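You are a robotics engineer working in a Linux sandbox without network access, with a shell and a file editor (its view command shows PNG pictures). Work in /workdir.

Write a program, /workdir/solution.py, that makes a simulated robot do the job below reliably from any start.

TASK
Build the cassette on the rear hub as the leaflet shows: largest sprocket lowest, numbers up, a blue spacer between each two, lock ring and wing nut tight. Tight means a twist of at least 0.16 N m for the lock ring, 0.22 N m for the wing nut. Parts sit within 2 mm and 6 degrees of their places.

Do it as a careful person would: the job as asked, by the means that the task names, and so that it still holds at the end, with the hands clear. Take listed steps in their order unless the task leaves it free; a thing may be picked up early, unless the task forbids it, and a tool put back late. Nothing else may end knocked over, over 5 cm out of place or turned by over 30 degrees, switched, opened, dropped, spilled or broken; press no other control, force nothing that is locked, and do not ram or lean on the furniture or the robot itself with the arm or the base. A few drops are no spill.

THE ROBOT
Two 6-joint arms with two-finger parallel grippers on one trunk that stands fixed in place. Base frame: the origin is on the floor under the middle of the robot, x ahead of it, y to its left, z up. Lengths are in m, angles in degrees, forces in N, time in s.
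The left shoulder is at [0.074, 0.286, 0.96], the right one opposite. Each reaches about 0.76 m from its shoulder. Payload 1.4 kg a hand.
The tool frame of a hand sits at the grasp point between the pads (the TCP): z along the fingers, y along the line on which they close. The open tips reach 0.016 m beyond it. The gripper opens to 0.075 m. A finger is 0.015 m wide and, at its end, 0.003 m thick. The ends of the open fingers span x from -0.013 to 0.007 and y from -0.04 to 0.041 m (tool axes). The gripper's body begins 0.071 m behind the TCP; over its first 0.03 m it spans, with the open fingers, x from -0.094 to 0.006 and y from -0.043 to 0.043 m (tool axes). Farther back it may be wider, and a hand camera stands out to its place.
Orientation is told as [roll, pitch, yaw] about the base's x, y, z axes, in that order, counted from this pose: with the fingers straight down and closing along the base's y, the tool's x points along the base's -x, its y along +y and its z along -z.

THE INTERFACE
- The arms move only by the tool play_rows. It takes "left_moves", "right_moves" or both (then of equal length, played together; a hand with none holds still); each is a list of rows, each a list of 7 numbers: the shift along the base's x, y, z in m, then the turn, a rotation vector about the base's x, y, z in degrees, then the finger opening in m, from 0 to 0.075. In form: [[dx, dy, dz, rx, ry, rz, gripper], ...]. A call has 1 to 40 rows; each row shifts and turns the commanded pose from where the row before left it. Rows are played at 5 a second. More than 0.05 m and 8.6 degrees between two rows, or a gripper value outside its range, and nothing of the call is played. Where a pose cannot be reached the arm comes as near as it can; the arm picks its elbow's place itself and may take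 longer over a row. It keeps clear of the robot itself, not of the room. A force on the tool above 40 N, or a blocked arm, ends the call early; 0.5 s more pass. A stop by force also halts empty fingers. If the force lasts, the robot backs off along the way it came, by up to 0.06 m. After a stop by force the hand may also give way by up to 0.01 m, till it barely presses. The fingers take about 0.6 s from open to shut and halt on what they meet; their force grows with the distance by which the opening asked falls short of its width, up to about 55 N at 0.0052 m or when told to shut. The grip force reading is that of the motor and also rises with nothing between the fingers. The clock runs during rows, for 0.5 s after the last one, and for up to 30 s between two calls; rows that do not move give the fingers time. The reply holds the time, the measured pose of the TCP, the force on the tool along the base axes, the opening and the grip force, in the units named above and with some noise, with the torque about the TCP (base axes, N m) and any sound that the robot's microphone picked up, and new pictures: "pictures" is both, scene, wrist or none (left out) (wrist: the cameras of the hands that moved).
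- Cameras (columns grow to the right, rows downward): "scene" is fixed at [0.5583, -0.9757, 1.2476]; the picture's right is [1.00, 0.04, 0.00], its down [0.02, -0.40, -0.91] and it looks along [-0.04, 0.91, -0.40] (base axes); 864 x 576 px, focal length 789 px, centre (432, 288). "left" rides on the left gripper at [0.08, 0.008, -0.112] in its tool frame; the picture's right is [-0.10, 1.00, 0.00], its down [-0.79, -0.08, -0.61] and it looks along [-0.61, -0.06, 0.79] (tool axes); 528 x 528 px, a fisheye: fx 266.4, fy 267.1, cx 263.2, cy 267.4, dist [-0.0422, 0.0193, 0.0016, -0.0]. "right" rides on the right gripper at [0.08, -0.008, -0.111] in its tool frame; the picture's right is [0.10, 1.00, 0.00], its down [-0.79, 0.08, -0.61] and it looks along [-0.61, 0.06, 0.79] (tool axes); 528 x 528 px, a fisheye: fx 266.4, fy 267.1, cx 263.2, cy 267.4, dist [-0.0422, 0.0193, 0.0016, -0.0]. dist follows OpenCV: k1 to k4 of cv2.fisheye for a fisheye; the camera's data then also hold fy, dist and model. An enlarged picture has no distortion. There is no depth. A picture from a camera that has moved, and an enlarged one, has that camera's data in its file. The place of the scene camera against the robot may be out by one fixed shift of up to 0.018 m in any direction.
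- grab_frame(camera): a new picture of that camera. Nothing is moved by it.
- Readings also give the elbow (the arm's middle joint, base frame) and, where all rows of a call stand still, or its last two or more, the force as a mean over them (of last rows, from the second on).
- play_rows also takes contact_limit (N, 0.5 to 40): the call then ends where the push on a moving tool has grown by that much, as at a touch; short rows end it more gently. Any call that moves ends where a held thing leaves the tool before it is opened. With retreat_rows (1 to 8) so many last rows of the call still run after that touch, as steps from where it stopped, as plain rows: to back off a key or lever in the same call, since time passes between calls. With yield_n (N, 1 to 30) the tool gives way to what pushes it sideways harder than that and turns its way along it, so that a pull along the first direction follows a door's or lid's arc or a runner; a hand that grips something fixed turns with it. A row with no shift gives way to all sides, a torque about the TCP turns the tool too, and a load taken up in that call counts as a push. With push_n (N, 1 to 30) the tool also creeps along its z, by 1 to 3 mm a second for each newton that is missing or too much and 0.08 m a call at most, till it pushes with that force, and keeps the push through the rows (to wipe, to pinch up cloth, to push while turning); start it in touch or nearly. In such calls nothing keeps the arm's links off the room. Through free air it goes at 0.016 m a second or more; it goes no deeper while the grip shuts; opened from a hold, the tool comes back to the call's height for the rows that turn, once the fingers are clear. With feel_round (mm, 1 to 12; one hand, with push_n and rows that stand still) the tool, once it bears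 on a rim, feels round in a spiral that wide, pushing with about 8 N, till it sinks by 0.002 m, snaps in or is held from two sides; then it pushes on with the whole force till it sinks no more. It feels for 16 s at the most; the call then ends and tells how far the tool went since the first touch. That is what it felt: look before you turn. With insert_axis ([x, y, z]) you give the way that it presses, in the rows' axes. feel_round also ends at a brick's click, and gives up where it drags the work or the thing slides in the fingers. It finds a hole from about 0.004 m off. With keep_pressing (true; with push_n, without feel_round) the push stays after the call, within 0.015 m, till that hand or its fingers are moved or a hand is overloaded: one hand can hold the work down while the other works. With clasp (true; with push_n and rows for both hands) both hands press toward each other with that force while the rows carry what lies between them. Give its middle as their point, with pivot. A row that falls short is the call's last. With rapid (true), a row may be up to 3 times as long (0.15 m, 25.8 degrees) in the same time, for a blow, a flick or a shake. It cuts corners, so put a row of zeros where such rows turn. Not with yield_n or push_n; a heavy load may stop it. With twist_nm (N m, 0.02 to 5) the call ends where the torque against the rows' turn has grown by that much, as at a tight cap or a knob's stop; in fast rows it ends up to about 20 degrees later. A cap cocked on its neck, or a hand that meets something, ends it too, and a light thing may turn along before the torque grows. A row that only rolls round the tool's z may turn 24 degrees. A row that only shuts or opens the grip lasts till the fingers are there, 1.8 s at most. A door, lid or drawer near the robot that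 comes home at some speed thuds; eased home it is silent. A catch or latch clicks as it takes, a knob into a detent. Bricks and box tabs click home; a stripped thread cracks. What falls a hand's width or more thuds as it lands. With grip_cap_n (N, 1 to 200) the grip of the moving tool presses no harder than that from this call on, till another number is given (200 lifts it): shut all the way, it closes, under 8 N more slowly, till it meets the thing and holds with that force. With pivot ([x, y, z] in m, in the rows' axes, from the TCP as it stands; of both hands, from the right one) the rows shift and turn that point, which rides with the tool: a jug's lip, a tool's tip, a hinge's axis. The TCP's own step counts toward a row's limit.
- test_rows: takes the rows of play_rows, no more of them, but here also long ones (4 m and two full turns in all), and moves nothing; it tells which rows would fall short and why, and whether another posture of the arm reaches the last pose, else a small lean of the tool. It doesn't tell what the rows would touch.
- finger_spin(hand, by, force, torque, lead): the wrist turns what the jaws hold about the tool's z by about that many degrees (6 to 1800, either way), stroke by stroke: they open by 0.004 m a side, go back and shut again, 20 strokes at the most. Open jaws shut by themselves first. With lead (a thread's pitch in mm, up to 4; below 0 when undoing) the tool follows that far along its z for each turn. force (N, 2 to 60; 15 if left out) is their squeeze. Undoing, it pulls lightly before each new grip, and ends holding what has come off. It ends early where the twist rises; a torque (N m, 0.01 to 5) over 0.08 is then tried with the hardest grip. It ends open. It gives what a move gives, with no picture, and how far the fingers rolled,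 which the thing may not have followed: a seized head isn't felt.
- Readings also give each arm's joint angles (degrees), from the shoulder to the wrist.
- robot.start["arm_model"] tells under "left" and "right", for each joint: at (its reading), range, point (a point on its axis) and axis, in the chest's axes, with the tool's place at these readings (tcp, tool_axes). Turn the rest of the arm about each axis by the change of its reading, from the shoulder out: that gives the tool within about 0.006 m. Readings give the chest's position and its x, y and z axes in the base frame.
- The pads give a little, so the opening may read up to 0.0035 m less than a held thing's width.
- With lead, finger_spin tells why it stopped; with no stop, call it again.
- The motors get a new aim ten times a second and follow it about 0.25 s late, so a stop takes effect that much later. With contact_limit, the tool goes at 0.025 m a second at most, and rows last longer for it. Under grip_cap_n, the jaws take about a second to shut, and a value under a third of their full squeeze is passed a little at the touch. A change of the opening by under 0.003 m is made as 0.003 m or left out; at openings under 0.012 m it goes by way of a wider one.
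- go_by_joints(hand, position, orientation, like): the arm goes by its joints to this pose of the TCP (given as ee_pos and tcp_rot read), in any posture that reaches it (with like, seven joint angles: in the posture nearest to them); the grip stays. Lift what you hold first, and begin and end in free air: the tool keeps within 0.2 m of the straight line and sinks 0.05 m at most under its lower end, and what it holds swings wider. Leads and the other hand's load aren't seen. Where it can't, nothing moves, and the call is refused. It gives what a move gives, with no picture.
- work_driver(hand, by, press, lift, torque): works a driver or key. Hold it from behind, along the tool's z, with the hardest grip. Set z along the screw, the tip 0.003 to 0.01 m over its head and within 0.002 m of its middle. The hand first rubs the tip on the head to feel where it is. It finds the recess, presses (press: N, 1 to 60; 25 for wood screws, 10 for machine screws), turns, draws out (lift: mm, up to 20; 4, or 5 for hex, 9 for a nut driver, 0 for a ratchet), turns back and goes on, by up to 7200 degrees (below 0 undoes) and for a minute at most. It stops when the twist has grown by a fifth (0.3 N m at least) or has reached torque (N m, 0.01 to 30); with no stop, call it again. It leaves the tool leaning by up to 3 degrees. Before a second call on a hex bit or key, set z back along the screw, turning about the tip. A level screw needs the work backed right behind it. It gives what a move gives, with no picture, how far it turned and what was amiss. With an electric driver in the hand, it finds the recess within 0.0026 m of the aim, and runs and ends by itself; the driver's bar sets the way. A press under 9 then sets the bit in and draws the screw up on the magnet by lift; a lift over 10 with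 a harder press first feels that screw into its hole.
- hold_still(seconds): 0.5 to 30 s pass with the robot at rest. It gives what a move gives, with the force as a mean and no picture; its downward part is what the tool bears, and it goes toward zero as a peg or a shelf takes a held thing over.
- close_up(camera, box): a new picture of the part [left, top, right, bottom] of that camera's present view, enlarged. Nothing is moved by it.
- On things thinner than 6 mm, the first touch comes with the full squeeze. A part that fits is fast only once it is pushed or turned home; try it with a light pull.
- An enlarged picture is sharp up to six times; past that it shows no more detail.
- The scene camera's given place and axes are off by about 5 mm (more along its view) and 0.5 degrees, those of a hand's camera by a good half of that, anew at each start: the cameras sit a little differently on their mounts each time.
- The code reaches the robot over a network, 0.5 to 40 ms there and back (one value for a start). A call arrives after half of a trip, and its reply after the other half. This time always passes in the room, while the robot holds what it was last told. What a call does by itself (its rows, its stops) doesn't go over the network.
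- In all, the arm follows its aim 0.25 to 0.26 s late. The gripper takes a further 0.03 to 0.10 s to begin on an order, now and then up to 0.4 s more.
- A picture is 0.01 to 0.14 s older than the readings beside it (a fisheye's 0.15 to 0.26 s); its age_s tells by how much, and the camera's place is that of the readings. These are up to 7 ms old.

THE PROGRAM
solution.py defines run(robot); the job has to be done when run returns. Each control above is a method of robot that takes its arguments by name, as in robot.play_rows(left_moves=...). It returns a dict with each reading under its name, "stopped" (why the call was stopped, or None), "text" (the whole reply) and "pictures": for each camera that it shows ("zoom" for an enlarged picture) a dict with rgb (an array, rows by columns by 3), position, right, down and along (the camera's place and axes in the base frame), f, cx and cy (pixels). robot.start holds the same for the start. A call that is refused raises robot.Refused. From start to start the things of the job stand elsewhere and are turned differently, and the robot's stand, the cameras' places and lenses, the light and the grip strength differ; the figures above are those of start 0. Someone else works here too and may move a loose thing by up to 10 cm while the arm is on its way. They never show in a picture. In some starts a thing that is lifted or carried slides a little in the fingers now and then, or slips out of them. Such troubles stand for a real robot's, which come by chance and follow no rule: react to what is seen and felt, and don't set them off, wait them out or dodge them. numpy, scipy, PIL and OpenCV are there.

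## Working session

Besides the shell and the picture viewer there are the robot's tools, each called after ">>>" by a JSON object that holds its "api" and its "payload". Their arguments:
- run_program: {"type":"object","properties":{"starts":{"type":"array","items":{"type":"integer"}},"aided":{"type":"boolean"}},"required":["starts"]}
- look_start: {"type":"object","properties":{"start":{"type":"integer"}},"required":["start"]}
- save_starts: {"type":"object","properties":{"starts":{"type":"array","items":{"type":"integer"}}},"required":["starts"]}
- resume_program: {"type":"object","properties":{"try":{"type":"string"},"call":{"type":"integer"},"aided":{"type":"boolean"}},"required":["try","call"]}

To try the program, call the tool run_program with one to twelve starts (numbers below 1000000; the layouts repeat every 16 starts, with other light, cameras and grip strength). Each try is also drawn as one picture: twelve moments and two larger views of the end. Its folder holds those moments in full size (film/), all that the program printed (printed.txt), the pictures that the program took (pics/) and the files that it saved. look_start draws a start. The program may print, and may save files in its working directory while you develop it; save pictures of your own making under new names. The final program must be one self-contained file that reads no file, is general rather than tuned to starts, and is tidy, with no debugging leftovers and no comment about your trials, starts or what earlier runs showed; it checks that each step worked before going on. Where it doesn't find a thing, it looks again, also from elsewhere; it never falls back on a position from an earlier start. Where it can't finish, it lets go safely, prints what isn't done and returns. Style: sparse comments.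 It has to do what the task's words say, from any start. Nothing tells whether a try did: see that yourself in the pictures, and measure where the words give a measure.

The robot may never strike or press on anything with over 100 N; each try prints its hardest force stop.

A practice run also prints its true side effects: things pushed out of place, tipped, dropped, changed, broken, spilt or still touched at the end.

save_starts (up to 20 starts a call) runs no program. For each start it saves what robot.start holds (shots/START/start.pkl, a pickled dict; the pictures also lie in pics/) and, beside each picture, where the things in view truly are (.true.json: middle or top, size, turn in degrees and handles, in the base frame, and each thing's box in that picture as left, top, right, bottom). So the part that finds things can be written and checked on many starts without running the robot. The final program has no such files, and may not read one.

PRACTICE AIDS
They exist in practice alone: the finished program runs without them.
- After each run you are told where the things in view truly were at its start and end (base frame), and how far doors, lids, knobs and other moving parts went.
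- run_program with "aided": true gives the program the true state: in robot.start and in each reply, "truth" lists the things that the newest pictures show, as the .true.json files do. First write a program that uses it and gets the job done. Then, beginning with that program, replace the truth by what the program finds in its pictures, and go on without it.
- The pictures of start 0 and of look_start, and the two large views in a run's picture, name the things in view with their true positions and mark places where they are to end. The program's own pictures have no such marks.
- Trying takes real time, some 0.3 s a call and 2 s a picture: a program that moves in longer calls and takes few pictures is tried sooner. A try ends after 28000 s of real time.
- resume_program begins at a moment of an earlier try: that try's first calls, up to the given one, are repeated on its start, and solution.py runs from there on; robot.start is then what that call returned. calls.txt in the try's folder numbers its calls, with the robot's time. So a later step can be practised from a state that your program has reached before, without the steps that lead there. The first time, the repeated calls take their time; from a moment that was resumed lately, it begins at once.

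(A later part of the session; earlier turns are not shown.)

```bash
cd /workdir && cat src/d_arm.py src/f_bench.py
```

```text
# ---------------------------------------------------------------- an arm and its camera

OPEN = 0.075
ZEROED = inverse(0 * Z, Pose([0.35, 0, -0.2], DOWN))[0]


def between(a, b, t):
    return Pose(a.p + t * (b.p - a.p), rot(t * rotvec(b.R @ a.R.T)) @ a.R)


def step(a, b):
    return np.r_[b.p - a.p, rotvec(b.R @ a.R.T)]


class Arm:
    """Poses are those of the TCP, corrected by how far the wrist's joints stand from their readings."""

    def __init__(self, robot, name):
        start = robot.start
        self.robot, self.name, self.lens = robot, name, start["pictures"][name]
        self.base = start["chest position"] + np.array([0.06, 0.3 * SIDE[name], 0]) @ start["chest axes"]
        self.offset, self.zero, self.tilt_info, self.tilt_sum = np.zeros(6), np.zeros(3), np.zeros((3, 3)), np.zeros(3)
        self.note(start)
        self.opening, self.still, self.aim, self.load = min(self.width, OPEN), True, self.read, np.zeros((0, 3))
        self.mount = self.given_mount = self.read.inv @ camera_pose(self.lens)
        self.mount_score = 0.3

    def note(self, reply):
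        roll, pitch, yaw = reply[self.name + "_tcp_rot"]
        self.read = Pose(reply[self.name + "_ee_pos"], rot(Z * yaw) @ rot(Y * pitch) @ rot(X * roll) @ DOWN)
        self.width, self.stopped, self.text = reply[self.name + "_width"], reply["stopped"], reply["text"]
        self.force, self.torque = (np.array(reply[f"{self.name}_wrist_{k}"]) for k in ("force", "torque"))

    def joints(self, pose):
        return inverse(self.base, pose)[0]

    def corrected(self, pose, sign=1):
        """The true pose for a reading, or with sign -1 the reading for a true pose."""
        pose = pose.shifted(self.zero * (sign < 0))
        q = self.joints(pose)
        pose = forward(self.base, q + sign * self.offset)[0] @ forward(self.base, q)[0].inv @ pose
        return pose.shifted(-self.zero * (sign > 0))

    @property
    def pose(self):
        return self.corrected(self.read)

    @property
    def target(self):
        """Where it was last sent: where it would be if nothing held it back."""
        return self.corrected(self.aim)

    def play(self, rows, **options):
        rows, self.still = [[*map(float, row), float(self.opening)] for row in rows], False
        for k in range(0, len(rows), 40):
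            try:
                self.note(self.robot.play_rows(**{self.name + "_moves": rows[k:k + 40]}, **options))
            except self.robot.Refused as refusal:
                self.stopped = str(refusal)
            if self.stopped:
                self.aim = self.read
                if "twist_nm" not in options and "grip_cap_n" not in options:
                    raise Failed(self.stopped)
                return False
        return True

    def follow(self, path, pace=1.0, **options):
        """Goes along close-lying poses, gently at both ends."""
        path = [self.aim] + [self.corrected(pose, -1) for pose in path]
        self.aim = path[-1]
        steps = np.array([step(a, b) for a, b in zip(path, path[1:])])
        cost = np.maximum(np.linalg.norm(steps[:, :3], axis=1) / 0.032, np.linalg.norm(steps[:, 3:], axis=1) / 5.5)
        run = np.r_[0, np.cumsum(cost / pace + 1e-9)]
        t = np.linspace(0, 1, int(np.ceil(run[-1])) + 1)
        at = np.interp(run[-1] * (t - 0.4 * sin(360 * t) / (2 * np.pi)), run, np.arange(len(path)))
        poses = [between(path[int(k)], path[min(int(k) + 1, len(path) - 1)], k % 1) for k in at]
        return self.play([step(a, b) for a, b in zip(poses, poses[1:])], **options)

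    def glide(self, goal, pace=0.5, **options):
        return self.follow([goal], pace, **options)

    def trace(self, path, **options):
        """Takes one row for each pose."""
        path = [self.aim] + [self.corrected(pose, -1) for pose in path]
        self.aim = path[-1]
        return self.play([step(a, b) for a, b in zip(path, path[1:])], **options)

    def rest_aim(self):
        if norm(self.read.p - self.aim.p) > 8 * MM:
            self.rest()
            self.aim = self.read

    def rest(self):
        for _ in range(4):
            if self.still:
                return
            before = self.read
            self.play(np.zeros((1, 6)))
            self.still = norm(self.read.p - before.p) < 0.25 * MM

    def settle(self, goal, across=1.5 * MM, along=2.0 * MM, tries=5, patience=2):
        """Makes up for sag; each try begins with a small hop, which frees the joints."""
        if norm(goal.p - self.target.p) > 5 * MM or norm(step(self.target, goal)[3:]) > 3:
            self.glide(goal)
        self.aim = self.corrected(goal, -1)
        q = self.joints(self.aim)
        hop = self.joints(self.aim.shifted(5 * MM * Z)) - q
        hop = np.where(abs(hop) < 0.6, np.copysign([0.3, 0.3, 0.6, 0.6, 0.6, 0.6], hop), hop)
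        path = [forward(self.base, q + share * hop)[0] for share in (0, 1, 1, 0.6, 0.3, 0.1, 0, 0)]
        rows = np.array([step(a, b) for a, b in zip(path, path[1:])])
        added, far = np.zeros(6), np.inf
        for k in range(tries + 1):
            miss = step(self.read, self.aim)
            if norm(miss[:2]) < across and abs(miss[2]) < along and norm(miss[3:]) < 0.8:
                return True
            if norm(miss[:3]) > 0.03 or norm(miss[3:]) > 8:
                raise Failed(f"the {self.name} arm is held up")
            if k >= patience and norm(miss[:3]) > max(3.5 * MM, 0.75 * far):  # something holds it back
                self.play([-added / 2] * 2)
                break
            if k < tries:
                far, miss = norm(miss[:3]), miss * (0.6 if k else 0.9)
                added += miss
                self.play(rows + np.eye(len(rows))[:, :1] * miss)
                log('      settle', k, step(self.read, self.aim) * [1000, 1000, 1000, 1, 1, 1])
        return False

    def sink(self, depth):
        """Goes down in small steps; tells whether it got that deep without coming to stand on something."""
        goal, lag = self.read.p[2] - depth, self.read.p[2] - self.aim.p[2]
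        while self.read.p[2] > goal + 0.5 * MM:
            if self.read.p[2] - self.aim.p[2] > lag + 10 * MM:
                self.trace([self.target.shifted(5 * MM * Z)])
                return False
            self.trace([self.target.shifted(-Z * np.clip(self.read.p[2] - goal, 1.5 * MM, 2.5 * MM))])
        return True

    def grip(self, opening, force=200):
        self.opening = float(np.clip(opening, 0, OPEN))
        for _ in range(2):
            if self.play(np.zeros((2, 6)), grip_cap_n=force):
                return

    def release(self, opening):
        self.grip(opening)
        self.load = np.zeros((0, 3))

    def view(self, picture):
        self.read = camera_pose(picture) @ self.given_mount.inv
        return View(picture, self.pose @ self.mount)

    def close_up(self, points, margin):
        """An enlarged picture of these points with a margin round them."""
        self.rest()
        wide, points = View(self.lens, self.pose @ self.mount), np.atleast_2d(points)
        px, middle = wide.project(points), (points.min(0) + points.max(0)) / 2
        half = max(44, np.ptp(px, axis=0).max() / 2 + margin / wide.pixel_size(middle))
        half = int(np.clip(half * (unit(middle - wide.pose.p) @ wide.pose.R[:, 2]), 25, 130))
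        middle = np.clip(np.rint((px.min(0) + px.max(0)) / 2), half, np.array(wide.rgb.shape[1::-1]) - half)
        box = [int(v) for v in (*(middle - half), *(middle + half))]
        return self.view(self.robot.close_up(camera=self.name, box=box)["pictures"]["zoom"])

    def blind(self):
        """What its hand hides."""
        return hand_shape(self.width), self.pose

    def calibrate(self):
        """Finds out from the fingertips how the camera sits on the hand."""
        self.grip(0.04)
        view = self.close_up(self.pose @ np.array([[0.005, 0.024, 0.008], [0.005, -0.024, 0.008]]), 0.01)
        shape, pose = self.blind()
        start = search(view, shape, [pose], 0.009)[0][1]
        fit = Fit([view], shape, pose, [0.005] * 3 + [0.02] * 3, spans=(5, 3, 2, 2), start=start)
        if fit.score > self.mount_score:
            self.mount, self.mount_score = fit.pose.inv @ view.pose, fit.score
        self.grip(OPEN)

    def learn_tilt(self, thing, doubt):
        """Takes a thing seen from the present pose as level, to within so many degrees."""
        q, pose = self.joints(self.pose), self.pose
        axes = np.array([rotvec(forward(self.base, q + d)[0].R @ pose.R.T) for d in np.eye(6)[3:]]).T[:2]
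        turn = rotvec(swing(thing.R[:, 2], Z))[:2] + axes @ self.offset[3:]
        self.tilt_info = 0.85 * self.tilt_info + axes.T @ axes / doubt ** 2
        self.tilt_sum = 0.85 * self.tilt_sum + axes.T @ turn / doubt ** 2
        self.offset[3:] = np.linalg.solve(self.tilt_info + np.eye(3) / 2.0 ** 2, self.tilt_sum)
        self.zero = forward(self.base, ZEROED + self.offset)[0].p - forward(self.base, ZEROED)[0].p
        return self.pose @ pose.inv @ thing


# ---------------------------------------------------------------- the bench and what is on it

TABLE, STANDS = 0.74, 0.021
CELL, GOOD = 0.25, 0.5
CELLS = [np.array([x, y, TABLE + STANDS]) for y in (0.42, 0.17, -0.08, -0.33) for x in (0.31, 0.56)]


def post_round(points):
    middle = points.mean(0)
    return np.array([*middle[:2], np.hypot(*(points - middle)[:, :2].T).max(), points[:, 2].min(), points[:, 2].max()])


class Bench:
    """post: the pose, by its readings, from which the left hand's camera watches the hub."""

    def __init__(self, robot):
        self.arms = {name: Arm(robot, name) for name in HANDS}
        self.parts, self.built, self.stands, self.loose = all_parts(), [], [], []
        self.hub = self.post = self.hub_by_readings = None
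        self.sites = {}

    @property
    def table(self):
        return TABLE if self.hub is None else self.hub.p[2] - HUB_HEIGHT

    @property
    def to_do(self):
        return self.parts[len(self.built):]

    def stack(self):
        """The hub with what is on it."""
        bodies = [Placed(body, part.place) for part in self.built[-4:] for body in part.shape.bodies]
        lowest = [Placed(part.shape.bodies[0], part.place) for part in self.built[:-4][:1]]
        return Shape([*AXLE, *FREEHUB, *bodies, *([] if lowest else FLANGE)], BARREL + lowest)

    def room(self, arm, without=None, alone=False):
        """What is in an arm's way; a part that it is to take is not, nor what that lies on."""
        balls = np.zeros((0, 4)) if alone else balls_of(self.arms[OTHER[arm.name]])
        if self.hub is None:
            return Room(TABLE + HUB_HEIGHT + AXLE_TOP + 0.01, [], balls)
        posts = self.stands + [post_round(part.pose @ part.hull) for part in self.to_do if part.pose is not None]
        if without is not None:
            at, reach = (without.pose @ without.middle)[:2], without.radius * without.disturbed
            posts = [post for post in posts if norm(post[:2] - at) > post[2] + reach]
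        posts += [post_round(self.hub @ part.place @ part.hull) for part in self.built] + [*map(post_round, self.loose)]
        posts += [np.array(post) * MM + self.hub.p[[0, 1, 2, 2, 2]] * [1, 1, 0, 1, 1] for post in HUB_POSTS]
        return Room(self.table, posts, balls)

    def go(self, arm, goal):
        """Moves through free air; the other arm makes way if it has to."""
        arm.rest_aim()
        way = self.room(arm).route(arm, goal)
        if way is None:
            self.park(self.arms[OTHER[arm.name]])
            way = self.room(arm).route(arm, goal) or self.room(arm).route(arm, goal, 0.008)
        if way is None:
            raise Failed(f"the {arm.name} arm has no clear way")
        arm.follow(way)

    def park(self, arm):
        bearing = 35 * SIDE[arm.name]
        goal = Pose(arm.base + 0.28 * heading(bearing) + 0.08 * Z, attitude(bearing, 15))
        arm.rest_aim()
        way = self.room(arm).route(arm, goal) or self.room(arm).route(arm, goal, 0.005)
        if way is None:
            raise Failed(f"the {arm.name} arm cannot make way")
        arm.follow(way)

    def look_down_on(self, point, again=0):
        arm = min(self.arms.values(), key=lambda arm: norm(point - arm.base))
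        room = self.room(arm, alone=True)
        for pose in lookouts(arm, point, [0.38], range(70 - 10 * again, 30, -5), [(0, 25, -25)[again % 3]], [12]):
            spare, gap = room.fits(arm, pose, OPEN)
            if spare > 6 and gap > 0.025:
                self.go(arm, pose)
                return arm
        return None

    def taken(self, part, pose):
        """Whether another part is known to lie there; one that has fallen may lie on a different one."""
        return any(norm((other.pose @ other.middle - pose @ part.middle)[:2]) < other.radius + part.radius / 2 + 5 * MM
                   for other in self.to_do if other.pose is not None and (other.name == part.name or not part.disturbed))

    def scan(self, cell, wanted, again):
        """Looks over a cell for the wanted parts; gives the places where the hub may stand."""
        arm = self.look_down_on(cell, again)
        if arm is None:
            return []
        if arm.mount_score < 0.55:
            arm.calibrate()
        kinds, spots, feet, seen = [part.name for part in self.parts], [], [], []
        for dx, dy in itertools.product((-CELL / 4, CELL / 4), repeat=2):
            point = np.array([cell[0] + dx, cell[1] + dy, self.table])
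            view = overhead(arm.close_up(point + 0.02 * Z + 0.125 * RING, 0), point + 0.015 * Z, 0.15)
            if self.built and self.post is None:
                guard = self.built[0]
                feet += [(0.03 * (1 - match), guesses[0].shifted(-guard.seat * Z))
                         for match, guesses in guard.spots(view, point + (HUB_HEIGHT + guard.seat) * Z, 1)]
            feet += green_feet(view, point + 0.015 * Z)
            for part in {part.name: part for part in wanted}.values():
                for stand in [part.stand] + [3 * MM] * ((again or part.disturbed) and part.stand > 10 * MM):
                    spots += [(*spot, part) for spot in part.spots(view, point + stand * Z, kinds.count(part.name))]
        missed, read, pose = [], arm.read, arm.pose
        for _, guesses, kind in sorted(spots, key=lambda spot: -spot[0]):
            part, at = next((p for p in wanted if p.name == kind.name and p.pose is None), None), guesses[0] @ kind.middle
            if part is None or self.taken(part, guesses[0]) or any(k is kind and norm(p - at) < 0.015 for k, p in missed):
                continue
            view = arm.close_up(at, part.shape.radius + 0.018)
            fit = part.find([view], guesses, 0.018, 3, [arm.blind()])
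            if fit.score > GOOD and part.stands_out(view, fit.pose):
                part.pose = fit.pose
                seen.append((part, arm.pose.inv @ fit.pose))
            else:
                missed.append((kind, at))
        for part, held in seen:
            if part.height < 5 * MM and part.pose.tilt < 6 and not part.disturbed:
                arm.learn_tilt(arm.pose @ held, 0.04 / part.radius)
        for part, held in seen:
            part.pose = arm.pose @ held
        return [(misfit, arm.corrected(read) @ pose.inv @ foot) for misfit, foot in feet]

    def survey(self, parts, near=None):
        """Looks for these parts, and for the hub if it is lost, going over the bench up to three times."""
        for again in range(3):
            feet = []
            for cell in CELLS if near is None else sorted(CELLS, key=lambda cell: norm(cell - near)):
                wanted = [part for part in parts if part.pose is None]
                if wanted or self.post is None and not any(misfit < 0.012 for misfit, _ in feet):
                    feet += self.scan(cell, wanted, again)
            for _, guess in sorted(feet, key=lambda foot: foot[0])[:4]:
                if self.post is None:
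                    self.find_hub(guess)
            if self.post is not None and all(part.pose is not None for part in parts):
                break
        self.line_up()
        if self.post is None or parts and parts[0].pose is None:
            raise Failed("cannot find the " + ("hub" if self.post is None else parts[0].name))

    def line_up(self):
        """The sprockets lie in line with their rails; the 16-tooth one, which repeats in no turn, tells how."""
        railed = [part for part in self.to_do if isinstance(part, Sprocket) and part.railed and part.pose is not None]
        for part in railed:
            part.pose = part.nearest(part.pose, railed[-1].pose)

    def choose_post(self, point):
        """A pose from which the left camera sees all of a hub whose top is at this point."""
        eye = self.arms["left"]
        room = self.room(eye, alone=True)
        for pose in lookouts(eye, point - 0.04 * Z, (0.3, 0.34, 0.38), (45, 40, 35), (-20, 0, 25), [12]):
            spare, gap = room.fits(eye, pose, OPEN)
            if spare > 6 and gap > 0.015:
                return pose
        return None

    def hub_views(self, hub):
        eye = self.arms["left"]
        return [eye.close_up(hub @ np.array([[0, 0, AXLE_TOP], [0, 0, -0.045]]), 0.03),
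                eye.close_up(hub @ (0.08 * RING + FOOT.high * Z), 0.01)]

    def foot(self):
        return Shape([FOOT], self.stack().solids)

    def find_hub(self, guess):
        eye, post = self.arms["left"], self.choose_post(guess.p)
        if post is None:
            return
        if eye.opening < 0.06:
            eye.grip(OPEN)
        self.go(eye, post)
        views, blind, first = self.hub_views(guess), [eye.blind()], self.hub is None
        turns = [guess.yaw + quarter + turn for quarter in (0, 90) for turn in range(-9, 10, 3)]
        turns = turns if first else [self.hub.yaw + turn for turn in range(-45, 46, 3)]
        foot = locate(views[1:], self.foot(), [flat(guess.p, turn) for turn in turns], 0.03, (1, 1, 3), blind, tries=5).pose
        whole = Shape([*self.stack().bodies, *LOWER], self.stack().solids[len(self.stack().bodies):])
        fits = [locate(views, whole, [foot @ flat(0 * Z, a)], 0.008, (3, 3, 2), blind) for a in (0, 180)[:1 + first]]
        fit = max(fits, key=lambda fit: fit.score + 2 * agreement(views[0], RIBS, fit.pose, blind))
        log('HUB', '%.2f' % fit.score, brief(fit.pose))
        if fit.score > (0.4 if first else 0.3) and fit.pose.tilt < 10:
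            self.post, self.hub_by_readings = eye.aim, eye.read @ eye.pose.inv @ fit.pose
            self.hub, self.sites = eye.learn_tilt(fit.pose, 0.3), {}

    def watch(self):
        """Brings the left camera to its post; gives the hub's pose from there."""
        eye = self.arms["left"]
        if eye.opening < 0.06:
            eye.grip(OPEN)
        if norm(eye.aim.p - self.post.p) > MM:
            self.go(eye, eye.corrected(self.post))
        eye.rest()
        return eye.pose @ eye.read.inv @ self.hub_by_readings

    def check_hub(self):
        """Finds the hub anew if it no longer stands where it stood."""
        if self.post is not None:
            hub, eye = self.watch(), self.arms["left"]
            view = eye.close_up(hub @ (0.08 * RING + FOOT.high * Z), 0.01)
            fit = locate([view], self.foot(), [hub], 6 * MM, (0.1, 0.1, 2), [eye.blind()], rise=0.002 * MM)
            log('FOOT', '%.2f' % fit.score, brief(hub.inv @ fit.pose))
            if fit.score > 0.4 and norm(fit.pose.p - hub.p) < 4 * MM and abs((hub.inv @ fit.pose).yaw) < 1.5:
                return
        self.post = None
        self.find_hub(self.hub)
        if self.post is None:
            self.survey([], self.hub.p)
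```

```bash
cd /workdir && cat src/g_hold.py src/h_job.py
```

```text
# ---------------------------------------------------------------- ways to hold a part

TIP_WIDTH, PAD = 11.8 * MM, np.array([0.5, 0, 11.5]) * MM


class Hold:
    """tool: the tool's pose in the part's frame. width: of what lies between the pads.

    under: how far the fingers reach below the part.
    """

    def __init__(self, tool, width, force=25, clear=7 * MM, under=None):
        self.tool, self.width, self.force, self.opening = tool, width, force, min(OPEN, width + 2 * clear)
        self.under, self.by_faces = under or -(tool @ CORNER)[2], under is not None


def leaning(turn, lean, at, depth):
    """A tool pose with a level closing line, whose pads pass through a point and reach so deep under it."""
    slope = max(sin(lean) / cos(lean), 1e-3)
    back = depth * slope
    front = min(depth / slope, TIP_WIDTH / cos(lean) - back)
    R = attitude(turn, lean)
    return Pose(at - heading(turn) * (front - back) / 2 - depth * Z - R @ CORNER, R)


def is_wide(part):
    return part.radius > OPEN / 2


def cross_hold(part, turn, lean, dip=0.0):
    """Across the part, from above; dip is how far the fingertips may reach below it."""
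    width, R = 2 * part.radius, attitude(turn, lean)
    if part.name == "sleeve":
        return Hold(Pose(19 * MM * Z - R @ PAD, R), width)
    if part.name == "wing nut":
        height, width = (18.5 * MM, 2 * part.shape.radius) if turn % 180 else (9 * MM, width)
        return Hold(Pose(height * Z - R @ PAD, R), width, 200)
    if part.name == "lock ring":
        return Hold(leaning(turn, lean, 6 * MM * Z, 3.5 * MM), width - 1.5 * MM)
    return Hold(leaning(turn, lean, MM * Z, MM + dip), width * (cos(10) if isinstance(part, Sprocket) else 1))


def bore_hold(part, side, lean, dip):
    """With the right-hand finger in the bore and the other one at the rim."""
    inner, outer = (16.2 * MM, part.radius * cos(10)) if isinstance(part, Sprocket) else (17.6 * MM, part.radius)
    return Hold(leaning(side - 90, lean, heading(side) * (inner + outer) / 2 + MM * Z, MM + dip), outer - inner, 25, 5 * MM)


def face_hold(part, turn):
    """By the two faces, from the side."""
    depth = min(0.022, part.radius - 0.025)
    at = Z * part.height / 2 - heading(turn) * (part.radius - depth + CORNER[2])
    return Hold(Pose(at, attitude(turn, 90, 90)), part.height, 200, 5.5 * MM, 12 * MM)


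def laid_low(part, pose, hold):
    """The hold for a part that lies on its side: both fingertips down at the bench."""
    tool, axis = pose @ hold.tool, pose.R[:, 2]
    tool = tool.turned(axis * wrap(atan(-tool.R[2, 1], np.cross(axis, tool.R[:, 1])[2]), 180), pose.p)
    gap = (tool @ (np.array(TIP) * MM))[:, 2].min() - (pose @ part.hull)[:, 2].min() - (0 if part.period else 2.5 * MM)
    return Hold(pose.inv @ tool @ Pose(Z * gap / max(-tool.R[2, 2], 0.5)), hold.width, hold.force, 9 * MM)


def holds_from_above(part, pose, lean, dip):
    if isinstance(part, Tall) and pose.tilt > 60:
        return [laid_low(part, pose, cross_hold(part, turn, lean)) for turn in (90, 270)]
    if not isinstance(part, Sprocket):
        turns = (90, 270) if part.period == 180 else range(0, 360, 10)
        return [bore_hold(part, turn, lean, dip) if is_wide(part) else cross_hold(part, turn, lean, dip) for turn in turns]
    sides = [side for side in range(0, 360, 20) if not part.railed or abs(abs(wrap(side, 180)) - 43) > 10]
    if is_wide(part):
        return [bore_hold(part, side, lean, dip) for side in sides if side % SPLINE == 0]
    return [cross_hold(part, side - 90, lean, dip) for side in sides]


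def strain(arm, pose):
    q, spare = inverse(arm.base, pose)
    return max(0, 18 - spare) * 2 + 0.15 * abs(q[4]) + 0.04 * abs(q[5]) if spare > 5 else np.inf


def easiest(arm, room, choices):
    """Of (poses, opening, label), the clear one that strains the arm least: (strain, label)."""
    rated = [(max(strain(arm, pose) for pose in choice[0]), choice) for choice in choices]
    for cost, (poses, opening, label) in sorted(rated, key=lambda r: r[0]):
        if cost < np.inf and all(room.fits(arm, pose, opening)[1] > 2 * MM for pose in poses):
            return cost, label
    return np.inf, None


# ---------------------------------------------------------------- fetching a part

ABOVE = 0.045


class Carrier(Bench):
    """The arms disagree by millimetres, so each keeps its own pose of the hub: its site."""

    def __init__(self, robot):
        super().__init__(robot)
        self.arm = self.part = self.hold = self.held = self.source = self.last_seen = None
        self.yaw, self.slant, self.clearings, self.tried = 0.0, 0.0, [], []

    @property
    def site(self):
        return self.sites.get(self.arm.name, self.hub)

    def floor(self, radius):
        """The height of the topmost fitted part that reaches beyond a radius."""
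        return max((p.seat + p.height for p in self.built if p.radius > radius), default=-1.0)

    def at_hub(self, pose):
        return norm(pose.p[:2] - self.hub.p[:2]) < 0.03

    def dip(self):
        """How far the fingertips are to reach below the part."""
        part = self.part
        dip = 0.0 if part.height > 5 * MM else 4.5 * MM if is_wide(part) else 2.4 * MM if part.seat > -8 * MM else 3 * MM
        room = part.pose.p[2] - self.hub.p[2] - self.floor(part.radius) - 2.5 * MM
        return np.clip(room, 0, dip) if self.at_hub(part.pose) else dip

    def is_new(self, arm, tool):
        return not any(arm is other and norm(step(tool, before)[3:]) < 11 for other, before in self.tried)

    def best_grasp(self, pose, onward, senses=(1,)):
        """The easiest way to take the part at a pose and go on with it: (arm, pose, hold, how), or None."""
        part, dip, best = self.part, self.dip(), (np.inf, None)
        leans = range(64, 93, 4) if pose.tilt > 60 else range(28 if is_wide(part) or part.period == 180 else 16, 77, 4)
        for lean, arm in itertools.product(leans, self.arms.values()):
            if lean < best[0]:
                room = self.room(arm, part, alone=True)
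                if not self.at_hub(pose):
                    room.table = (pose @ part.hull)[:, 2].min() - dip - 3 * MM
                grasps = [(way, hold) for way in part.either_way_up(pose) for sense in senses
                          for hold in holds_from_above(part, way, sense * lean, dip) if self.is_new(arm, way @ hold.tool)]
                cost, grasp = easiest(arm, room, [([way @ hold.tool, (way @ hold.tool).shifted(ABOVE * Z)], hold.opening,
                                                   (way, hold)) for way, hold in grasps])
                if grasp:
                    more, how = onward(arm, *grasp)
                    best = min(best, (lean + max(cost, more), (arm, *grasp, how)), key=lambda b: b[0])
        return best[1]

    def onto_hub(self, arm, _, hold):
        """The strain of holding the part over the hub, and its turn and slant there."""
        part = self.part
        turns = np.arange(0, 360, SPLINE if isinstance(part, Sprocket) else 10)
        for slant in (0,) if part.mouth or hold.by_faces else range(0, 25, 6):
            tool = Pose(R=rot(-slant * hold.tool.R[:, 1])) @ hold.tool
            choices = [([self.hub @ flat(z * Z, yaw) @ tool for z in (ABOVE, part.mouth + 6 * MM)], hold.opening, yaw)
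                       for yaw in turns]
            cost, yaw = easiest(arm, Room(self.table, [], []), choices)
            if cost < np.inf:
                return cost + slant + (25 if slant and not is_wide(part) else 0), (yaw, slant)
        return np.inf, None

    def plan(self):
        """Chooses arm and hold for bringing the part to the hub; tells whether there are any."""
        grasp = self.best_grasp(self.part.pose, self.onto_hub)
        if grasp is None and self.tried:
            self.tried = []
            return self.plan()
        if grasp:
            self.arm, self.part.pose, self.hold, (self.yaw, self.slant) = grasp
        return grasp is not None

    def move_within_reach(self):
        """Puts the part down again, turned or where another one lay, so that an arm can bring it to the hub."""
        part = self.part
        middle = part.pose @ part.middle
        for turn, place in itertools.product((0, 50, -50, 100, -100, 150, -150), [middle] + self.clearings):
            move = flat(np.r_[place[:2], 0], turn) @ Pose(np.r_[-middle[:2], 0])

            def onward(arm, pose, hold):
                tool = move @ pose @ hold.tool
                return easiest(arm, self.room(arm, part, alone=True), [([tool, tool.shifted(ABOVE * Z)], hold.opening, 0)])

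            senses = (1, -1) if isinstance(part, Tall) else (1,)
            grasp = self.best_grasp(move @ part.pose, self.onto_hub) and self.best_grasp(part.pose, onward, senses)
            if grasp:
                self.arm, part.pose, self.hold, _ = grasp
                self.pick()
                return self.put_down(move @ self.source)
        raise Failed(f"no arm can bring the {part.name} to the hub")

    def find_again(self):
        """Finds the part from above the place where it was seen."""
        arm, part = self.arm, self.part
        view = arm.close_up(part.pose @ part.hull, 0.035)
        for radius, tilt in ((0.016, 3), (0.035, 10)):
            fit = part.find([view], part.turned(part.pose, 15), radius, tilt, [arm.blind()])
            if fit.score > GOOD and part.has_colour(view, fit.pose):
                twins = [p for p in self.to_do if p.name == part.name and p.pose is not None]
                min(twins, key=lambda p: norm(p.pose.p - fit.pose.p)).pose = part.pose
                part.pose = part.nearest(fit.pose, part.pose)
                return
        if not part.disturbed:  # its board may have been moved
            for other in self.to_do[1:]:
                other.pose = None
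        self.lose_sight()
        raise Failed(f"the {part.name} is not where it was")

    def lose_sight(self):
        part = self.part
        self.last_seen, part.pose, part.disturbed = part.pose.p, None, True

    def look_closely(self):
        """Finds the part between the fingers; gives the tool's pose for taking it."""
        arm, part = self.arm, self.part
        view = arm.close_up(part.pose @ part.hull, 8 * MM)
        slack = (4, 4, 4) if isinstance(part, Tall) else (2, 2, 2)
        fit = locate([view], part.shape, [part.pose], 6 * MM, np.where([1, 1, part.period], slack, 0.01), [arm.blind()])
        log('close', '%.2f' % fit.score, brief(part.pose.inv @ fit.pose))
        if fit.score < GOOD:
            raise Failed(f"the {part.name} has moved")
        part.pose = fit.pose
        return self.grasp()

    def grasp(self):
        part = self.part
        if isinstance(part, Tall) and part.pose.tilt > 60:
            self.hold = laid_low(part, part.pose, self.hold)
        return part.pose @ self.hold.tool

    def close_in(self):
        """Brings the open fingers down round the part, as deep as the hold asks or what it lies on allows."""
        arm, part, hover = self.arm, self.part, self.dip() + 4 * MM
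        arm.glide(self.grasp().shifted((hover + 0.01) * Z))
        tool = self.look_closely()
        for _ in range(3):
            arm.settle(tool.shifted(hover * Z), 1.3 * MM, 2 * MM)
            tool = self.look_closely()
            if norm((tool.p - arm.pose.p)[:2]) < 1.8 * MM:
                break
        to_bench = part.period == 180 and part.pose.tilt > 60
        free = arm.sink(arm.pose.p[2] - tool.p[2] + 6 * MM * to_bench)
        log('  sank', free, step(tool, arm.pose) * [1e3, 1e3, 1e3, 1, 1, 1])
        if not free and arm.pose.p[2] - tool.p[2] > hover:
            raise Failed(f"something keeps the fingers from the {part.name}")

    def pick(self):
        arm, part = self.arm, self.part
        arm.grip(self.hold.opening)
        self.go(arm, (part.pose @ self.hold.tool).shifted(ABOVE * Z))
        self.find_again()
        on_stand = part.height < 5 * MM and not part.disturbed
        if on_stand and part.pose.tilt < 6:
            part.pose = arm.learn_tilt(part.pose, 0.04 / part.radius)
        self.tried.append((arm, self.grasp()))
        self.close_in()
        self.source, self.held = part.pose, arm.pose.inv @ part.pose
        if isinstance(part, Tall):
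            arm.grip(0, 6)
        arm.grip(0, self.hold.force)
        log('  w %.1f of %.1f' % (arm.width * 1000, self.hold.width * 1000))
        if abs(arm.width + 1.5 * MM - self.hold.width) > 3.5 * MM:
            raise Failed(f"the fingers missed the {part.name}")
        if on_stand:
            self.stands.append(np.array([*part.pose.p[:2], part.radius, 0, part.pose.p[2]]))
        elif not part.disturbed:
            self.clearings.append(part.pose @ part.middle)
        self.lose_sight()
        arm.load = self.held @ part.hull
        arm.glide((self.source @ self.hold.tool).shifted(ABOVE * Z), 0.3)
        self.see_held(arm.close_up(arm.pose @ arm.load, 8 * MM), [])

    def put_down(self, pose):
        """Sets the held part down at a pose."""
        arm, part, tool = self.arm, self.part, pose @ self.held.inv
        self.go(arm, tool.shifted(ABOVE * Z))
        arm.settle(tool.shifted(6 * MM * Z), 1.0 * MM, 2 * MM)
        arm.sink(arm.pose.p[2] - tool.p[2] + 5 * MM)
        part.pose, self.tried = arm.pose @ self.held, []
        arm.release(self.hold.opening)
        arm.glide(tool.shifted(ABOVE * Z))

    def see_held(self, view, others):
        """Finds how the part sits in the fingers."""
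        arm, part = self.arm, self.part
        guess, slack, others = arm.pose @ self.held, (4, 4, 2 if part.period else 0.01), [arm.blind(), *others]
        fit = locate([view], part.shape, [guess], 4 * MM, slack, others)
        if fit.score < 0.6:
            swung = [guess.turned(a * arm.pose.R[:, 1], arm.pose @ PAD) for a in range(-15, 16, 3)]
            fit = max(fit, locate([view], part.shape, swung, 6 * MM, slack, others, tries=8), key=lambda fit: fit.score)
        log('  held', '%.2f' % fit.score, brief(guess.inv @ fit.pose), 'w %.1f' % (arm.width * 1000), 'corner', (fit.pose.inv @ arm.pose @ CORNER) * 1000)
        if fit.score < 0.4:
            raise Failed(f"the {part.name} is not in the fingers")
        self.held = arm.pose.inv @ fit.pose

    def tool_for(self, pose):
        """The tool's pose that brings the held part to a pose in the hub's frame."""
        return self.site @ pose @ self.held.inv

    def see_site(self, view, radius, pose):
        """Finds the hub with the working hand's camera, past the part at this pose."""
        arm, slack = self.arm, 2 if radius > 8 * MM else 0.5
        fit = locate([view], self.stack(), [self.site], radius, [slack] * 3, [arm.blind(), (self.part.shape, pose)], tries=5)
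        log('  site', '%.2f' % fit.score, brief(self.site.inv @ fit.pose))
        if fit.score < 0.3:
            raise Failed("the hub is not where it was")
        self.sites[arm.name] = arm.learn_tilt(fit.pose, 0.6) if slack > 1 and fit.score > 0.6 else fit.pose

    def sight(self, radius=5 * MM):
        """The held part's pose in the hub's frame."""
        arm = self.arm
        arm.rest()
        view = arm.close_up(np.vstack([arm.pose @ arm.load, self.site @ HEAD]), radius)
        self.see_held(view, [(self.stack(), self.site)])
        self.see_site(view, radius, arm.pose @ self.held)
        log('    at', brief(self.site.inv @ arm.pose @ self.held), arm.force)
        return self.site.inv @ arm.pose @ self.held

    def at(self, height):
        pose = flat(height * Z, self.yaw)
        return pose @ Pose(R=rot(-self.slant * self.hold.tool.R[:, 1])) if self.slant else pose

    def bring(self):
        self.go(self.arm, self.tool_for(self.at(ABOVE)))
        self.sight(0.012 if self.arm.name in self.sites else 0.03)
```

```bash
cd /workdir && cat src/i_fit.py src/j_wide.py src/k_screw.py
```

```text
# ---------------------------------------------------------------- putting a part on the hub

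def ramp(first, *legs):
    """Rows of numbers that run from one set to the next; a leg ends with its count of rows."""
    rows = [first]
    for *values, count in legs:
        rows += list(np.linspace(rows[-1], values, count + 1)[1:])
    return rows[1:]


class Fitter(Carrier):
    def pushing(self, pose, force):
        """Where to send the tool so that the part, held back at a pose, pushes with a force; both in the hub's frame."""
        return bent(self.arm.base, self.tool_for(pose), self.site.R @ force, self.site @ pose.p)

    def hook(self, out, tilt, bias):
        """Dips one side of the bore past the mouth, draws it out against the wall there and levels it."""
        def tool(back, height, share, pull, press):
            pose = self.at(self.part.mouth + height * MM).shifted(bias - back * MM * out)
            return self.pushing(pose.turned(share * tilt * np.cross(out, Z)), pull * out - press * Z)

        self.arm.settle(tool(4, 6, 1, 0, 0), 1.2 * MM, 3 * MM, 3)
        self.arm.trace([tool(*row) for row in ramp(
            (4, 5, 1, 0, 0), (4, 0, 1, 0, 0, 2), (4, 0, 1, 0, 2, 3), (0, 0, 1, 0, 2, 3), (0, 0, 1, 2.5, 2, 3),
            (0, -1, 0.4, 2.5, 2, 4), (0, -2, 0, 1.5, 2, 3), (0, -4, 0, 0, 2, 4))])

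    def press(self, height):
        """Presses the part down from a height, rocking it a little."""
        self.arm.trace([self.pushing(self.at(height).turned(rock * axis), -force * Z) for force, rock, axis in
                        [(2, 0, X), (3, 0, X)] + [(4, 1.2, axis) for axis in RING] + [(4, 0, X), (2, 0, X)]])

    def slide_on(self, sight, out, begun=False):
        """Gets the held part's bore over the mouth, unless it is there, and lowers it as far as the fingers have room."""
        arm, part, bias = self.arm, self.part, np.zeros(3)
        under = self.hold.under if self.hold.by_faces else -(self.held.inv @ CORNER)[2]
        lowest = max(part.thread.start if part.thread else part.seat, self.floor(part.radius + MM) + under)
        deep, most = max(part.mouth - 2.5 * MM, lowest + 1.3 * MM), 3.5 if lowest > part.mouth - 4 * MM else 9

        def is_on(pose):
            return pose.p[2] < deep and pose.tilt < 5 or pose.p[2] < part.mouth - 5 * MM

        if not begun:
            arm.glide(self.tool_for(self.at(part.mouth + 0.011)))
            sight()
        for attempt in range(10):
            if attempt or not begun:
                self.hook(out, min(most + 1.5 * (attempt % 2), 7 + 2 * (attempt % 3)), bias)
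            found = sight()
            if not is_on(found) and found.p[2] < part.mouth + (0.7 * MM if norm(found.p[:2]) < 1.2 * MM else -MM):
                self.press(found.p[2])
                found = sight()
            if is_on(found):
                arm.glide(self.tool_for(self.at(lowest + MM)), 0.3)
                arm.settle(arm.target, 3 * MM, 2 * MM, 3)
                return
            log('  MISS', attempt)
            bias = np.clip(0.7 * bias - 0.5 * found.p * [1, 1, 0], -2.5 * MM, 2.5 * MM)
            arm.glide(self.tool_for(self.at(part.mouth + 8 * MM)), 0.15)
        raise Failed(f"the {part.name} does not go on")

    def set_on(self):
        """Lowers a threaded part level onto its thread."""
        arm, part = self.arm, self.part
        for attempt in range(6):
            arm.glide(self.tool_for(self.at(part.mouth + 8 * MM)))
            for _ in range(4):
                if norm(self.sight().p[:2]) < 0.8 * MM:
                    break
                arm.settle(self.tool_for(self.at(part.mouth + 5 * MM)), 0.7 * MM, 2 * MM, 3)
            arm.trace([self.pushing(self.at(part.mouth + height * MM), -press * Z)
                       for height, press in ramp((4, 0), (0, 0, 3), (0, 2.5, 4), (0, 1, 2))])
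            found = self.sight()
            if found.p[2] < part.mouth + 1.3 * MM and norm(found.p[:2]) < 1.5 * MM:
                return
            log('  MISS', attempt)
        raise Failed(f"the {part.name} does not go on")

    def let_go(self):
        arm = self.arm
        arm.release(self.hold.opening)
        arm.glide(arm.target.shifted(Z * (self.tool_for(self.at(ABOVE + 0.01)).p[2] - arm.target.p[2])), 0.4)

    def observe(self, guesses, radius, turned=False):
        """The part's pose in the hub's frame, as the left camera sees it from its post, or None."""
        eye, arm, part, stack = self.arms["left"], self.arms["right"], self.part, self.stack()
        arm.rest()
        hub = self.watch()
        view = eye.close_up(hub @ np.vstack([HEAD, guesses[0] @ part.hull]), 0.01)
        hands = [eye.blind(), (hand_shape(arm.width), hub @ self.sites.get("right", self.hub).inv @ arm.pose)]
        guesses, others = [hub @ guess for guess in guesses], [*hands, (stack, hub)]
        if turned and isinstance(part, Sprocket):
            fit = part.find([view], [turn for g in guesses for turn in part.turned(g, apart=2.5 * MM)], radius, 4, others)
            fit.pose = part.nearest(fit.pose, guesses[0])
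        else:
            fit = locate([view], part.shape, guesses, radius, (4, 4, 4), others, tries=5)
        under = locate([view], stack, [hub], 4 * MM, (0.01, 0.01, 0.3), [*hands, (part.shape, fit.pose)], rise=0.002 * MM)
        log('  eye', '%.2f %.2f' % (fit.score, under.score), brief(under.pose.inv @ fit.pose), 'hub', (hub.inv @ under.pose).p * 1000, arm.force)
        return under.pose.inv @ fit.pose if fit.score > GOOD and part.has_colour(view, fit.pose) else None

    def on_axis(self, pose, camera=None):
        """The pose slid toward the hub's axis along the line of sight, as far as that may be out."""
        eye = self.arms["left"]
        ray = unit(pose.p - (self.hub_by_readings.inv @ (eye.read @ eye.mount).p if camera is None else camera))
        return pose.shifted(ray * np.clip(-(pose.p[:2] @ ray[:2]) / (ray[:2] @ ray[:2]), -4 * MM, 4 * MM))


# ---------------------------------------------------------------- plates wider than the jaws

class Plater(Fitter):
    """A finger in its bore keeps a plate off the freehub, so it is hung there and taken again by its faces."""

    def hanging(self, turn, tilt=None):
        """The plate as it hangs on the axle or leans on the stack, low side toward a turn in the hub's frame."""
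        tilt = tilt or np.degrees(np.arcsin(np.clip(-self.floor(0.03) / (self.part.radius + 9 * MM), 0, sin(47.5))))
        return flat(6 * MM * heading(turn) - 0.13 * MM * tilt * Z, self.yaw).turned(tilt * heading(turn + 90))

    def plan_side(self):
        """The way, in the hub's frame, that the hand which takes the hanging part is to point."""
        arm, part = self.arms["right"], self.part
        ahead = azimuth(self.hub.p - arm.base) - self.hub.yaw
        if not is_wide(part):
            return (ahead + azimuth(self.hub.p - self.arms["left"].base) - self.hub.yaw) / 2
        choices = [([self.hub @ pose @ face_hold(part, turn - self.yaw).tool
                     for pose in (self.hanging(turn), flat(0 * Z, self.yaw))], 0.03, turn)
                   for turn in ahead + np.arange(-20, 51, 5)]
        turn = easiest(arm, Room(self.table, [], []), choices)[1]
        if turn is None:
            raise Failed("the right hand cannot lie level at the hub")
        return turn

    def hang(self):
        arm, side = self.arm, self.plan_side()
        goal = self.at(self.hold.under + (3 + 12 * sin(self.slant)) * MM).shifted(5.5 * MM * heading(side))
        arm.glide(self.tool_for(goal.shifted(8 * MM * Z)))
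        self.sight()
        arm.settle(self.tool_for(goal), 1.2 * MM)
        self.let_go()
        self.slant = 0.0
        return self.hanging(side)

    def follow_plate(self):
        """The pose, in the hub's frame, of the plate that the right hand holds by its faces."""
        self.arm.rest()
        guess = self.site.inv @ self.arm.pose @ self.held
        found = self.observe([guess], 6 * MM) or self.observe(
            [guess.turned(tilt * axis) for axis in RING for tilt in (0, 3, 6, 9)], 0.012, turned=True)
        if found is None:
            raise Failed(f"the {self.part.name} is not in the fingers")
        self.held = self.arm.pose.inv @ self.site @ found
        return found

    def take_by_faces(self, pose):
        arm = self.arm = self.arms["right"]
        part, room = self.part, Room(self.table, [], [])
        holds = [face_hold(part, turn) for turn in range(0, 360, 5)]
        for share in (0.6, -0.3):
            hold = easiest(arm, room, [([self.site @ pose @ h.tool], 0.03, h) for h in holds
                                       if (pose @ h.tool).R[2, 2] < 0.08 - share * sin(pose.tilt)])[1]
            if hold:
                break
        else:
            raise Failed(f"the {part.name} hangs out of reach")
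        self.hold = hold
        self.yaw, self.slant = self.onto_hub(arm, pose, hold)[1] or (pose.yaw - wrap(pose.yaw, SPLINE), 0.0)

        def back(distance):
            return self.site @ pose @ hold.tool @ Pose(-distance * Z)

        arm.grip(0.024)
        self.loose = [self.hub @ pose @ part.hull]
        self.go(arm, back(0.075))
        self.loose = []
        for radius, distance in ((0.015 if "right" in self.sites else 0.03, 0.035), (6 * MM, 0)):
            self.see_site(arm.close_up(self.site @ HEAD, radius + 0.01), radius, self.site @ pose)
            arm.settle(back(distance), 2.5 * MM, 3 * MM)
        arm.grip(0, hold.force)
        log('  w %.1f' % (arm.width * 1000))
        self.held = arm.pose.inv @ self.site @ pose
        arm.load = self.held @ part.hull

    def level(self):
        """Levels the plate, turns it to the splines and lifts it off the freehub's top; tells if it went on instead."""
        arm = self.arm
        first = found = self.follow_plate()
        clear = self.at(0.012).shifted(-3 * MM * unit((self.at(0) @ self.hold.tool).R[:, 2] * [1, 1, 0]))
        stages = int(max(first.tilt / 14, abs((clear.inv @ first).yaw) / 25)) + 1
        for stage in range(stages + 1):
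            if found.p[2] < -2.3 * MM and found.tilt < 14 and norm(self.on_axis(found).p[:2]) < 1.5 * MM:
                self.yaw = found.yaw - wrap(found.yaw, SPLINE) * bool(self.part.period)
                arm.glide(self.tool_for(self.at(found.p[2])), 0.3)
                return True
            if stage < stages:
                arm.follow([self.tool_for(between(first, clear, (stage + t) / stages)) for t in (0.5, 1)], 0.6)
                found = self.follow_plate()
        arm.settle(self.tool_for(clear), 4 * MM, 3 * MM, patience=4)
        if self.follow_plate().p[2] < 2 * MM:
            raise Failed(f"the {self.part.name} is caught on the freehub")
        return False

    def draw_out(self):
        arm = self.arm
        arm.release(self.hold.opening)
        arm.glide(arm.target @ Pose(-0.075 * Z), 0.3)

    def lay_on(self, pose):
        self.take_by_faces(pose)
        begun = self.level()
        self.slide_on(self.follow_plate, -unit((self.at(0) @ self.hold.tool).R[:, 2] * [1, 1, 0]), begun)
        self.follow_plate()
        self.draw_out()


# ---------------------------------------------------------------- threads

class Screwer(Plater):
    def plan_strokes(self):
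        """The arm and lean for the longest strokes, and how the hand points at their ends, in the hub's frame."""
        part, best = self.part, (0,)
        for arm, lean in itertools.product(self.arms.values(), range(10, 61, 5)):
            ahead, tool, half = azimuth(self.hub.p - arm.base) - self.hub.yaw, cross_hold(part, 0, lean).tool, 0
            while half < 95 and inverse(arm.base, self.hub @ flat(part.seat * Z, ahead + half + 5) @ tool)[1] > 5:
                half += 5
            gain = 2 * half if part.period < 180 else 90 * ((2 * half - 5) // 90) + half / 5
            if gain > 30:
                best = max(best, (gain - lean / 2 + 30, arm, lean, ahead + half, ahead - half), key=lambda b: b[0])
        if not best[0]:
            raise Failed(f"no arm can turn the {part.name}")
        return best[1:]

    def see_on_thread(self, pose, radius):
        """Looks between the open fingers at the part on its thread; gives its pose in the hub's frame."""
        arm, part = self.arm, self.part
        view = arm.close_up(self.site @ np.vstack([HEAD, pose @ part.hull]), radius)
        self.see_site(view, radius, self.site @ pose)
        guesses = [self.site @ turn for turn in part.turned(pose, 25)]
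        fit = locate([view], part.shape, guesses, 3 * MM, (2, 2, 5), [arm.blind(), (self.stack(), self.site)])
        found = self.on_axis(self.site.inv @ part.nearest(fit.pose, self.site @ pose), self.site.inv @ view.pose.p)
        log('  thread', '%.2f' % fit.score, brief(found))
        if fit.score < 0.4 or not self.is_on_thread(found):
            raise Failed(f"the {part.name} is not on its thread")
        return flat(found.p[2] * Z, found.yaw)

    def is_on_thread(self, pose):
        return norm(pose.p[:2]) < 1.8 * MM and pose.tilt < 5 and pose.p[2] < self.part.thread.start + 1.2 * MM

    def twist(self, pose, angle, rate, limit):
        """Turns the gripped part clockwise; gives how far the fingers went, and whether the twist stopped them."""
        arm, before = self.arm, self.arm.read
        path = [self.site @ flat(pose.p - a / 360 * self.part.thread.pitch * Z, pose.yaw - a) @ self.hold.tool
                for a in np.linspace(0, angle, int(angle / rate) + 2)[1:]]
        arm.trace(path, twist_nm=limit)
        turned = -wrap((flat(0 * Z) @ Pose(R=arm.read.R @ before.R.T)).yaw + angle / 2) + angle / 2
        log('  twist', '%.0f of %.0f' % (turned, angle), arm.stopped, arm.force, arm.torque, 'w %.1f' % (arm.width * 1000))
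        return turned, "torque" in (arm.stopped or "")

    def screw(self, pose):
        """Runs the part down its thread stroke by stroke and tightens it; gives its pose in the hub's frame."""
        part, (_, pitch, tight) = self.part, self.part.thread
        self.arm, lean, first, last = self.plan_strokes()
        arm, opening, stops, pointing = self.arm, 2 * part.shape.radius + 0.016, 0, None
        log('STROKES', arm.name, lean, first - last)

        def tool(turn, grip=0):
            return self.site @ flat(pose.p, turn - grip) @ cross_hold(part, grip, lean).tool

        arm.grip(opening)
        self.loose = [self.hub @ pose @ part.hull]
        self.go(arm, tool(first).shifted(0.03 * Z))
        self.loose = []
        pose = self.see_on_thread(pose, 0.012 if arm.name in self.sites else 0.03)
        arm.glide(tool(first))
        for _ in range(60):
            start = first - (first - pose.yaw) % 90 if part.period == 180 else first
            if stops:
                start = start - 90 if start - 90 > last + 30 else start
            grip = int(round(start - pose.yaw)) % 360 if part.period == 180 else 0
            arm.follow([tool(turn, grip) for turn in np.linspace(pointing or first, start, 12)])
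            pose = self.see_on_thread(pose, 5 * MM)
            pose = pose if part.period == 180 else flat(pose.p, start)
            self.hold = cross_hold(part, grip, lean)
            arm.settle(self.site @ pose @ self.hold.tool, 1.3 * MM, 1.8 * MM, 3)
            arm.grip(0, 45 if stops else 22)
            angle = start - last
            turned, stopped = self.twist(pose, angle, 1.5, tight + 0.12) if stops else self.twist(pose, angle, 7, 0.15)
            arm.grip(opening)
            pointing, pose = start - turned, flat(pose.p - turned / 360 * pitch * Z, pose.yaw - turned)
            stops = stops + 1 if stopped else 0
            if stops > 2 and pose.p[2] < part.seat + 1.2 * MM:
                arm.glide(arm.target.shifted(ABOVE * Z))
                return pose
        raise Failed(f"the {part.name} does not get tight")
```

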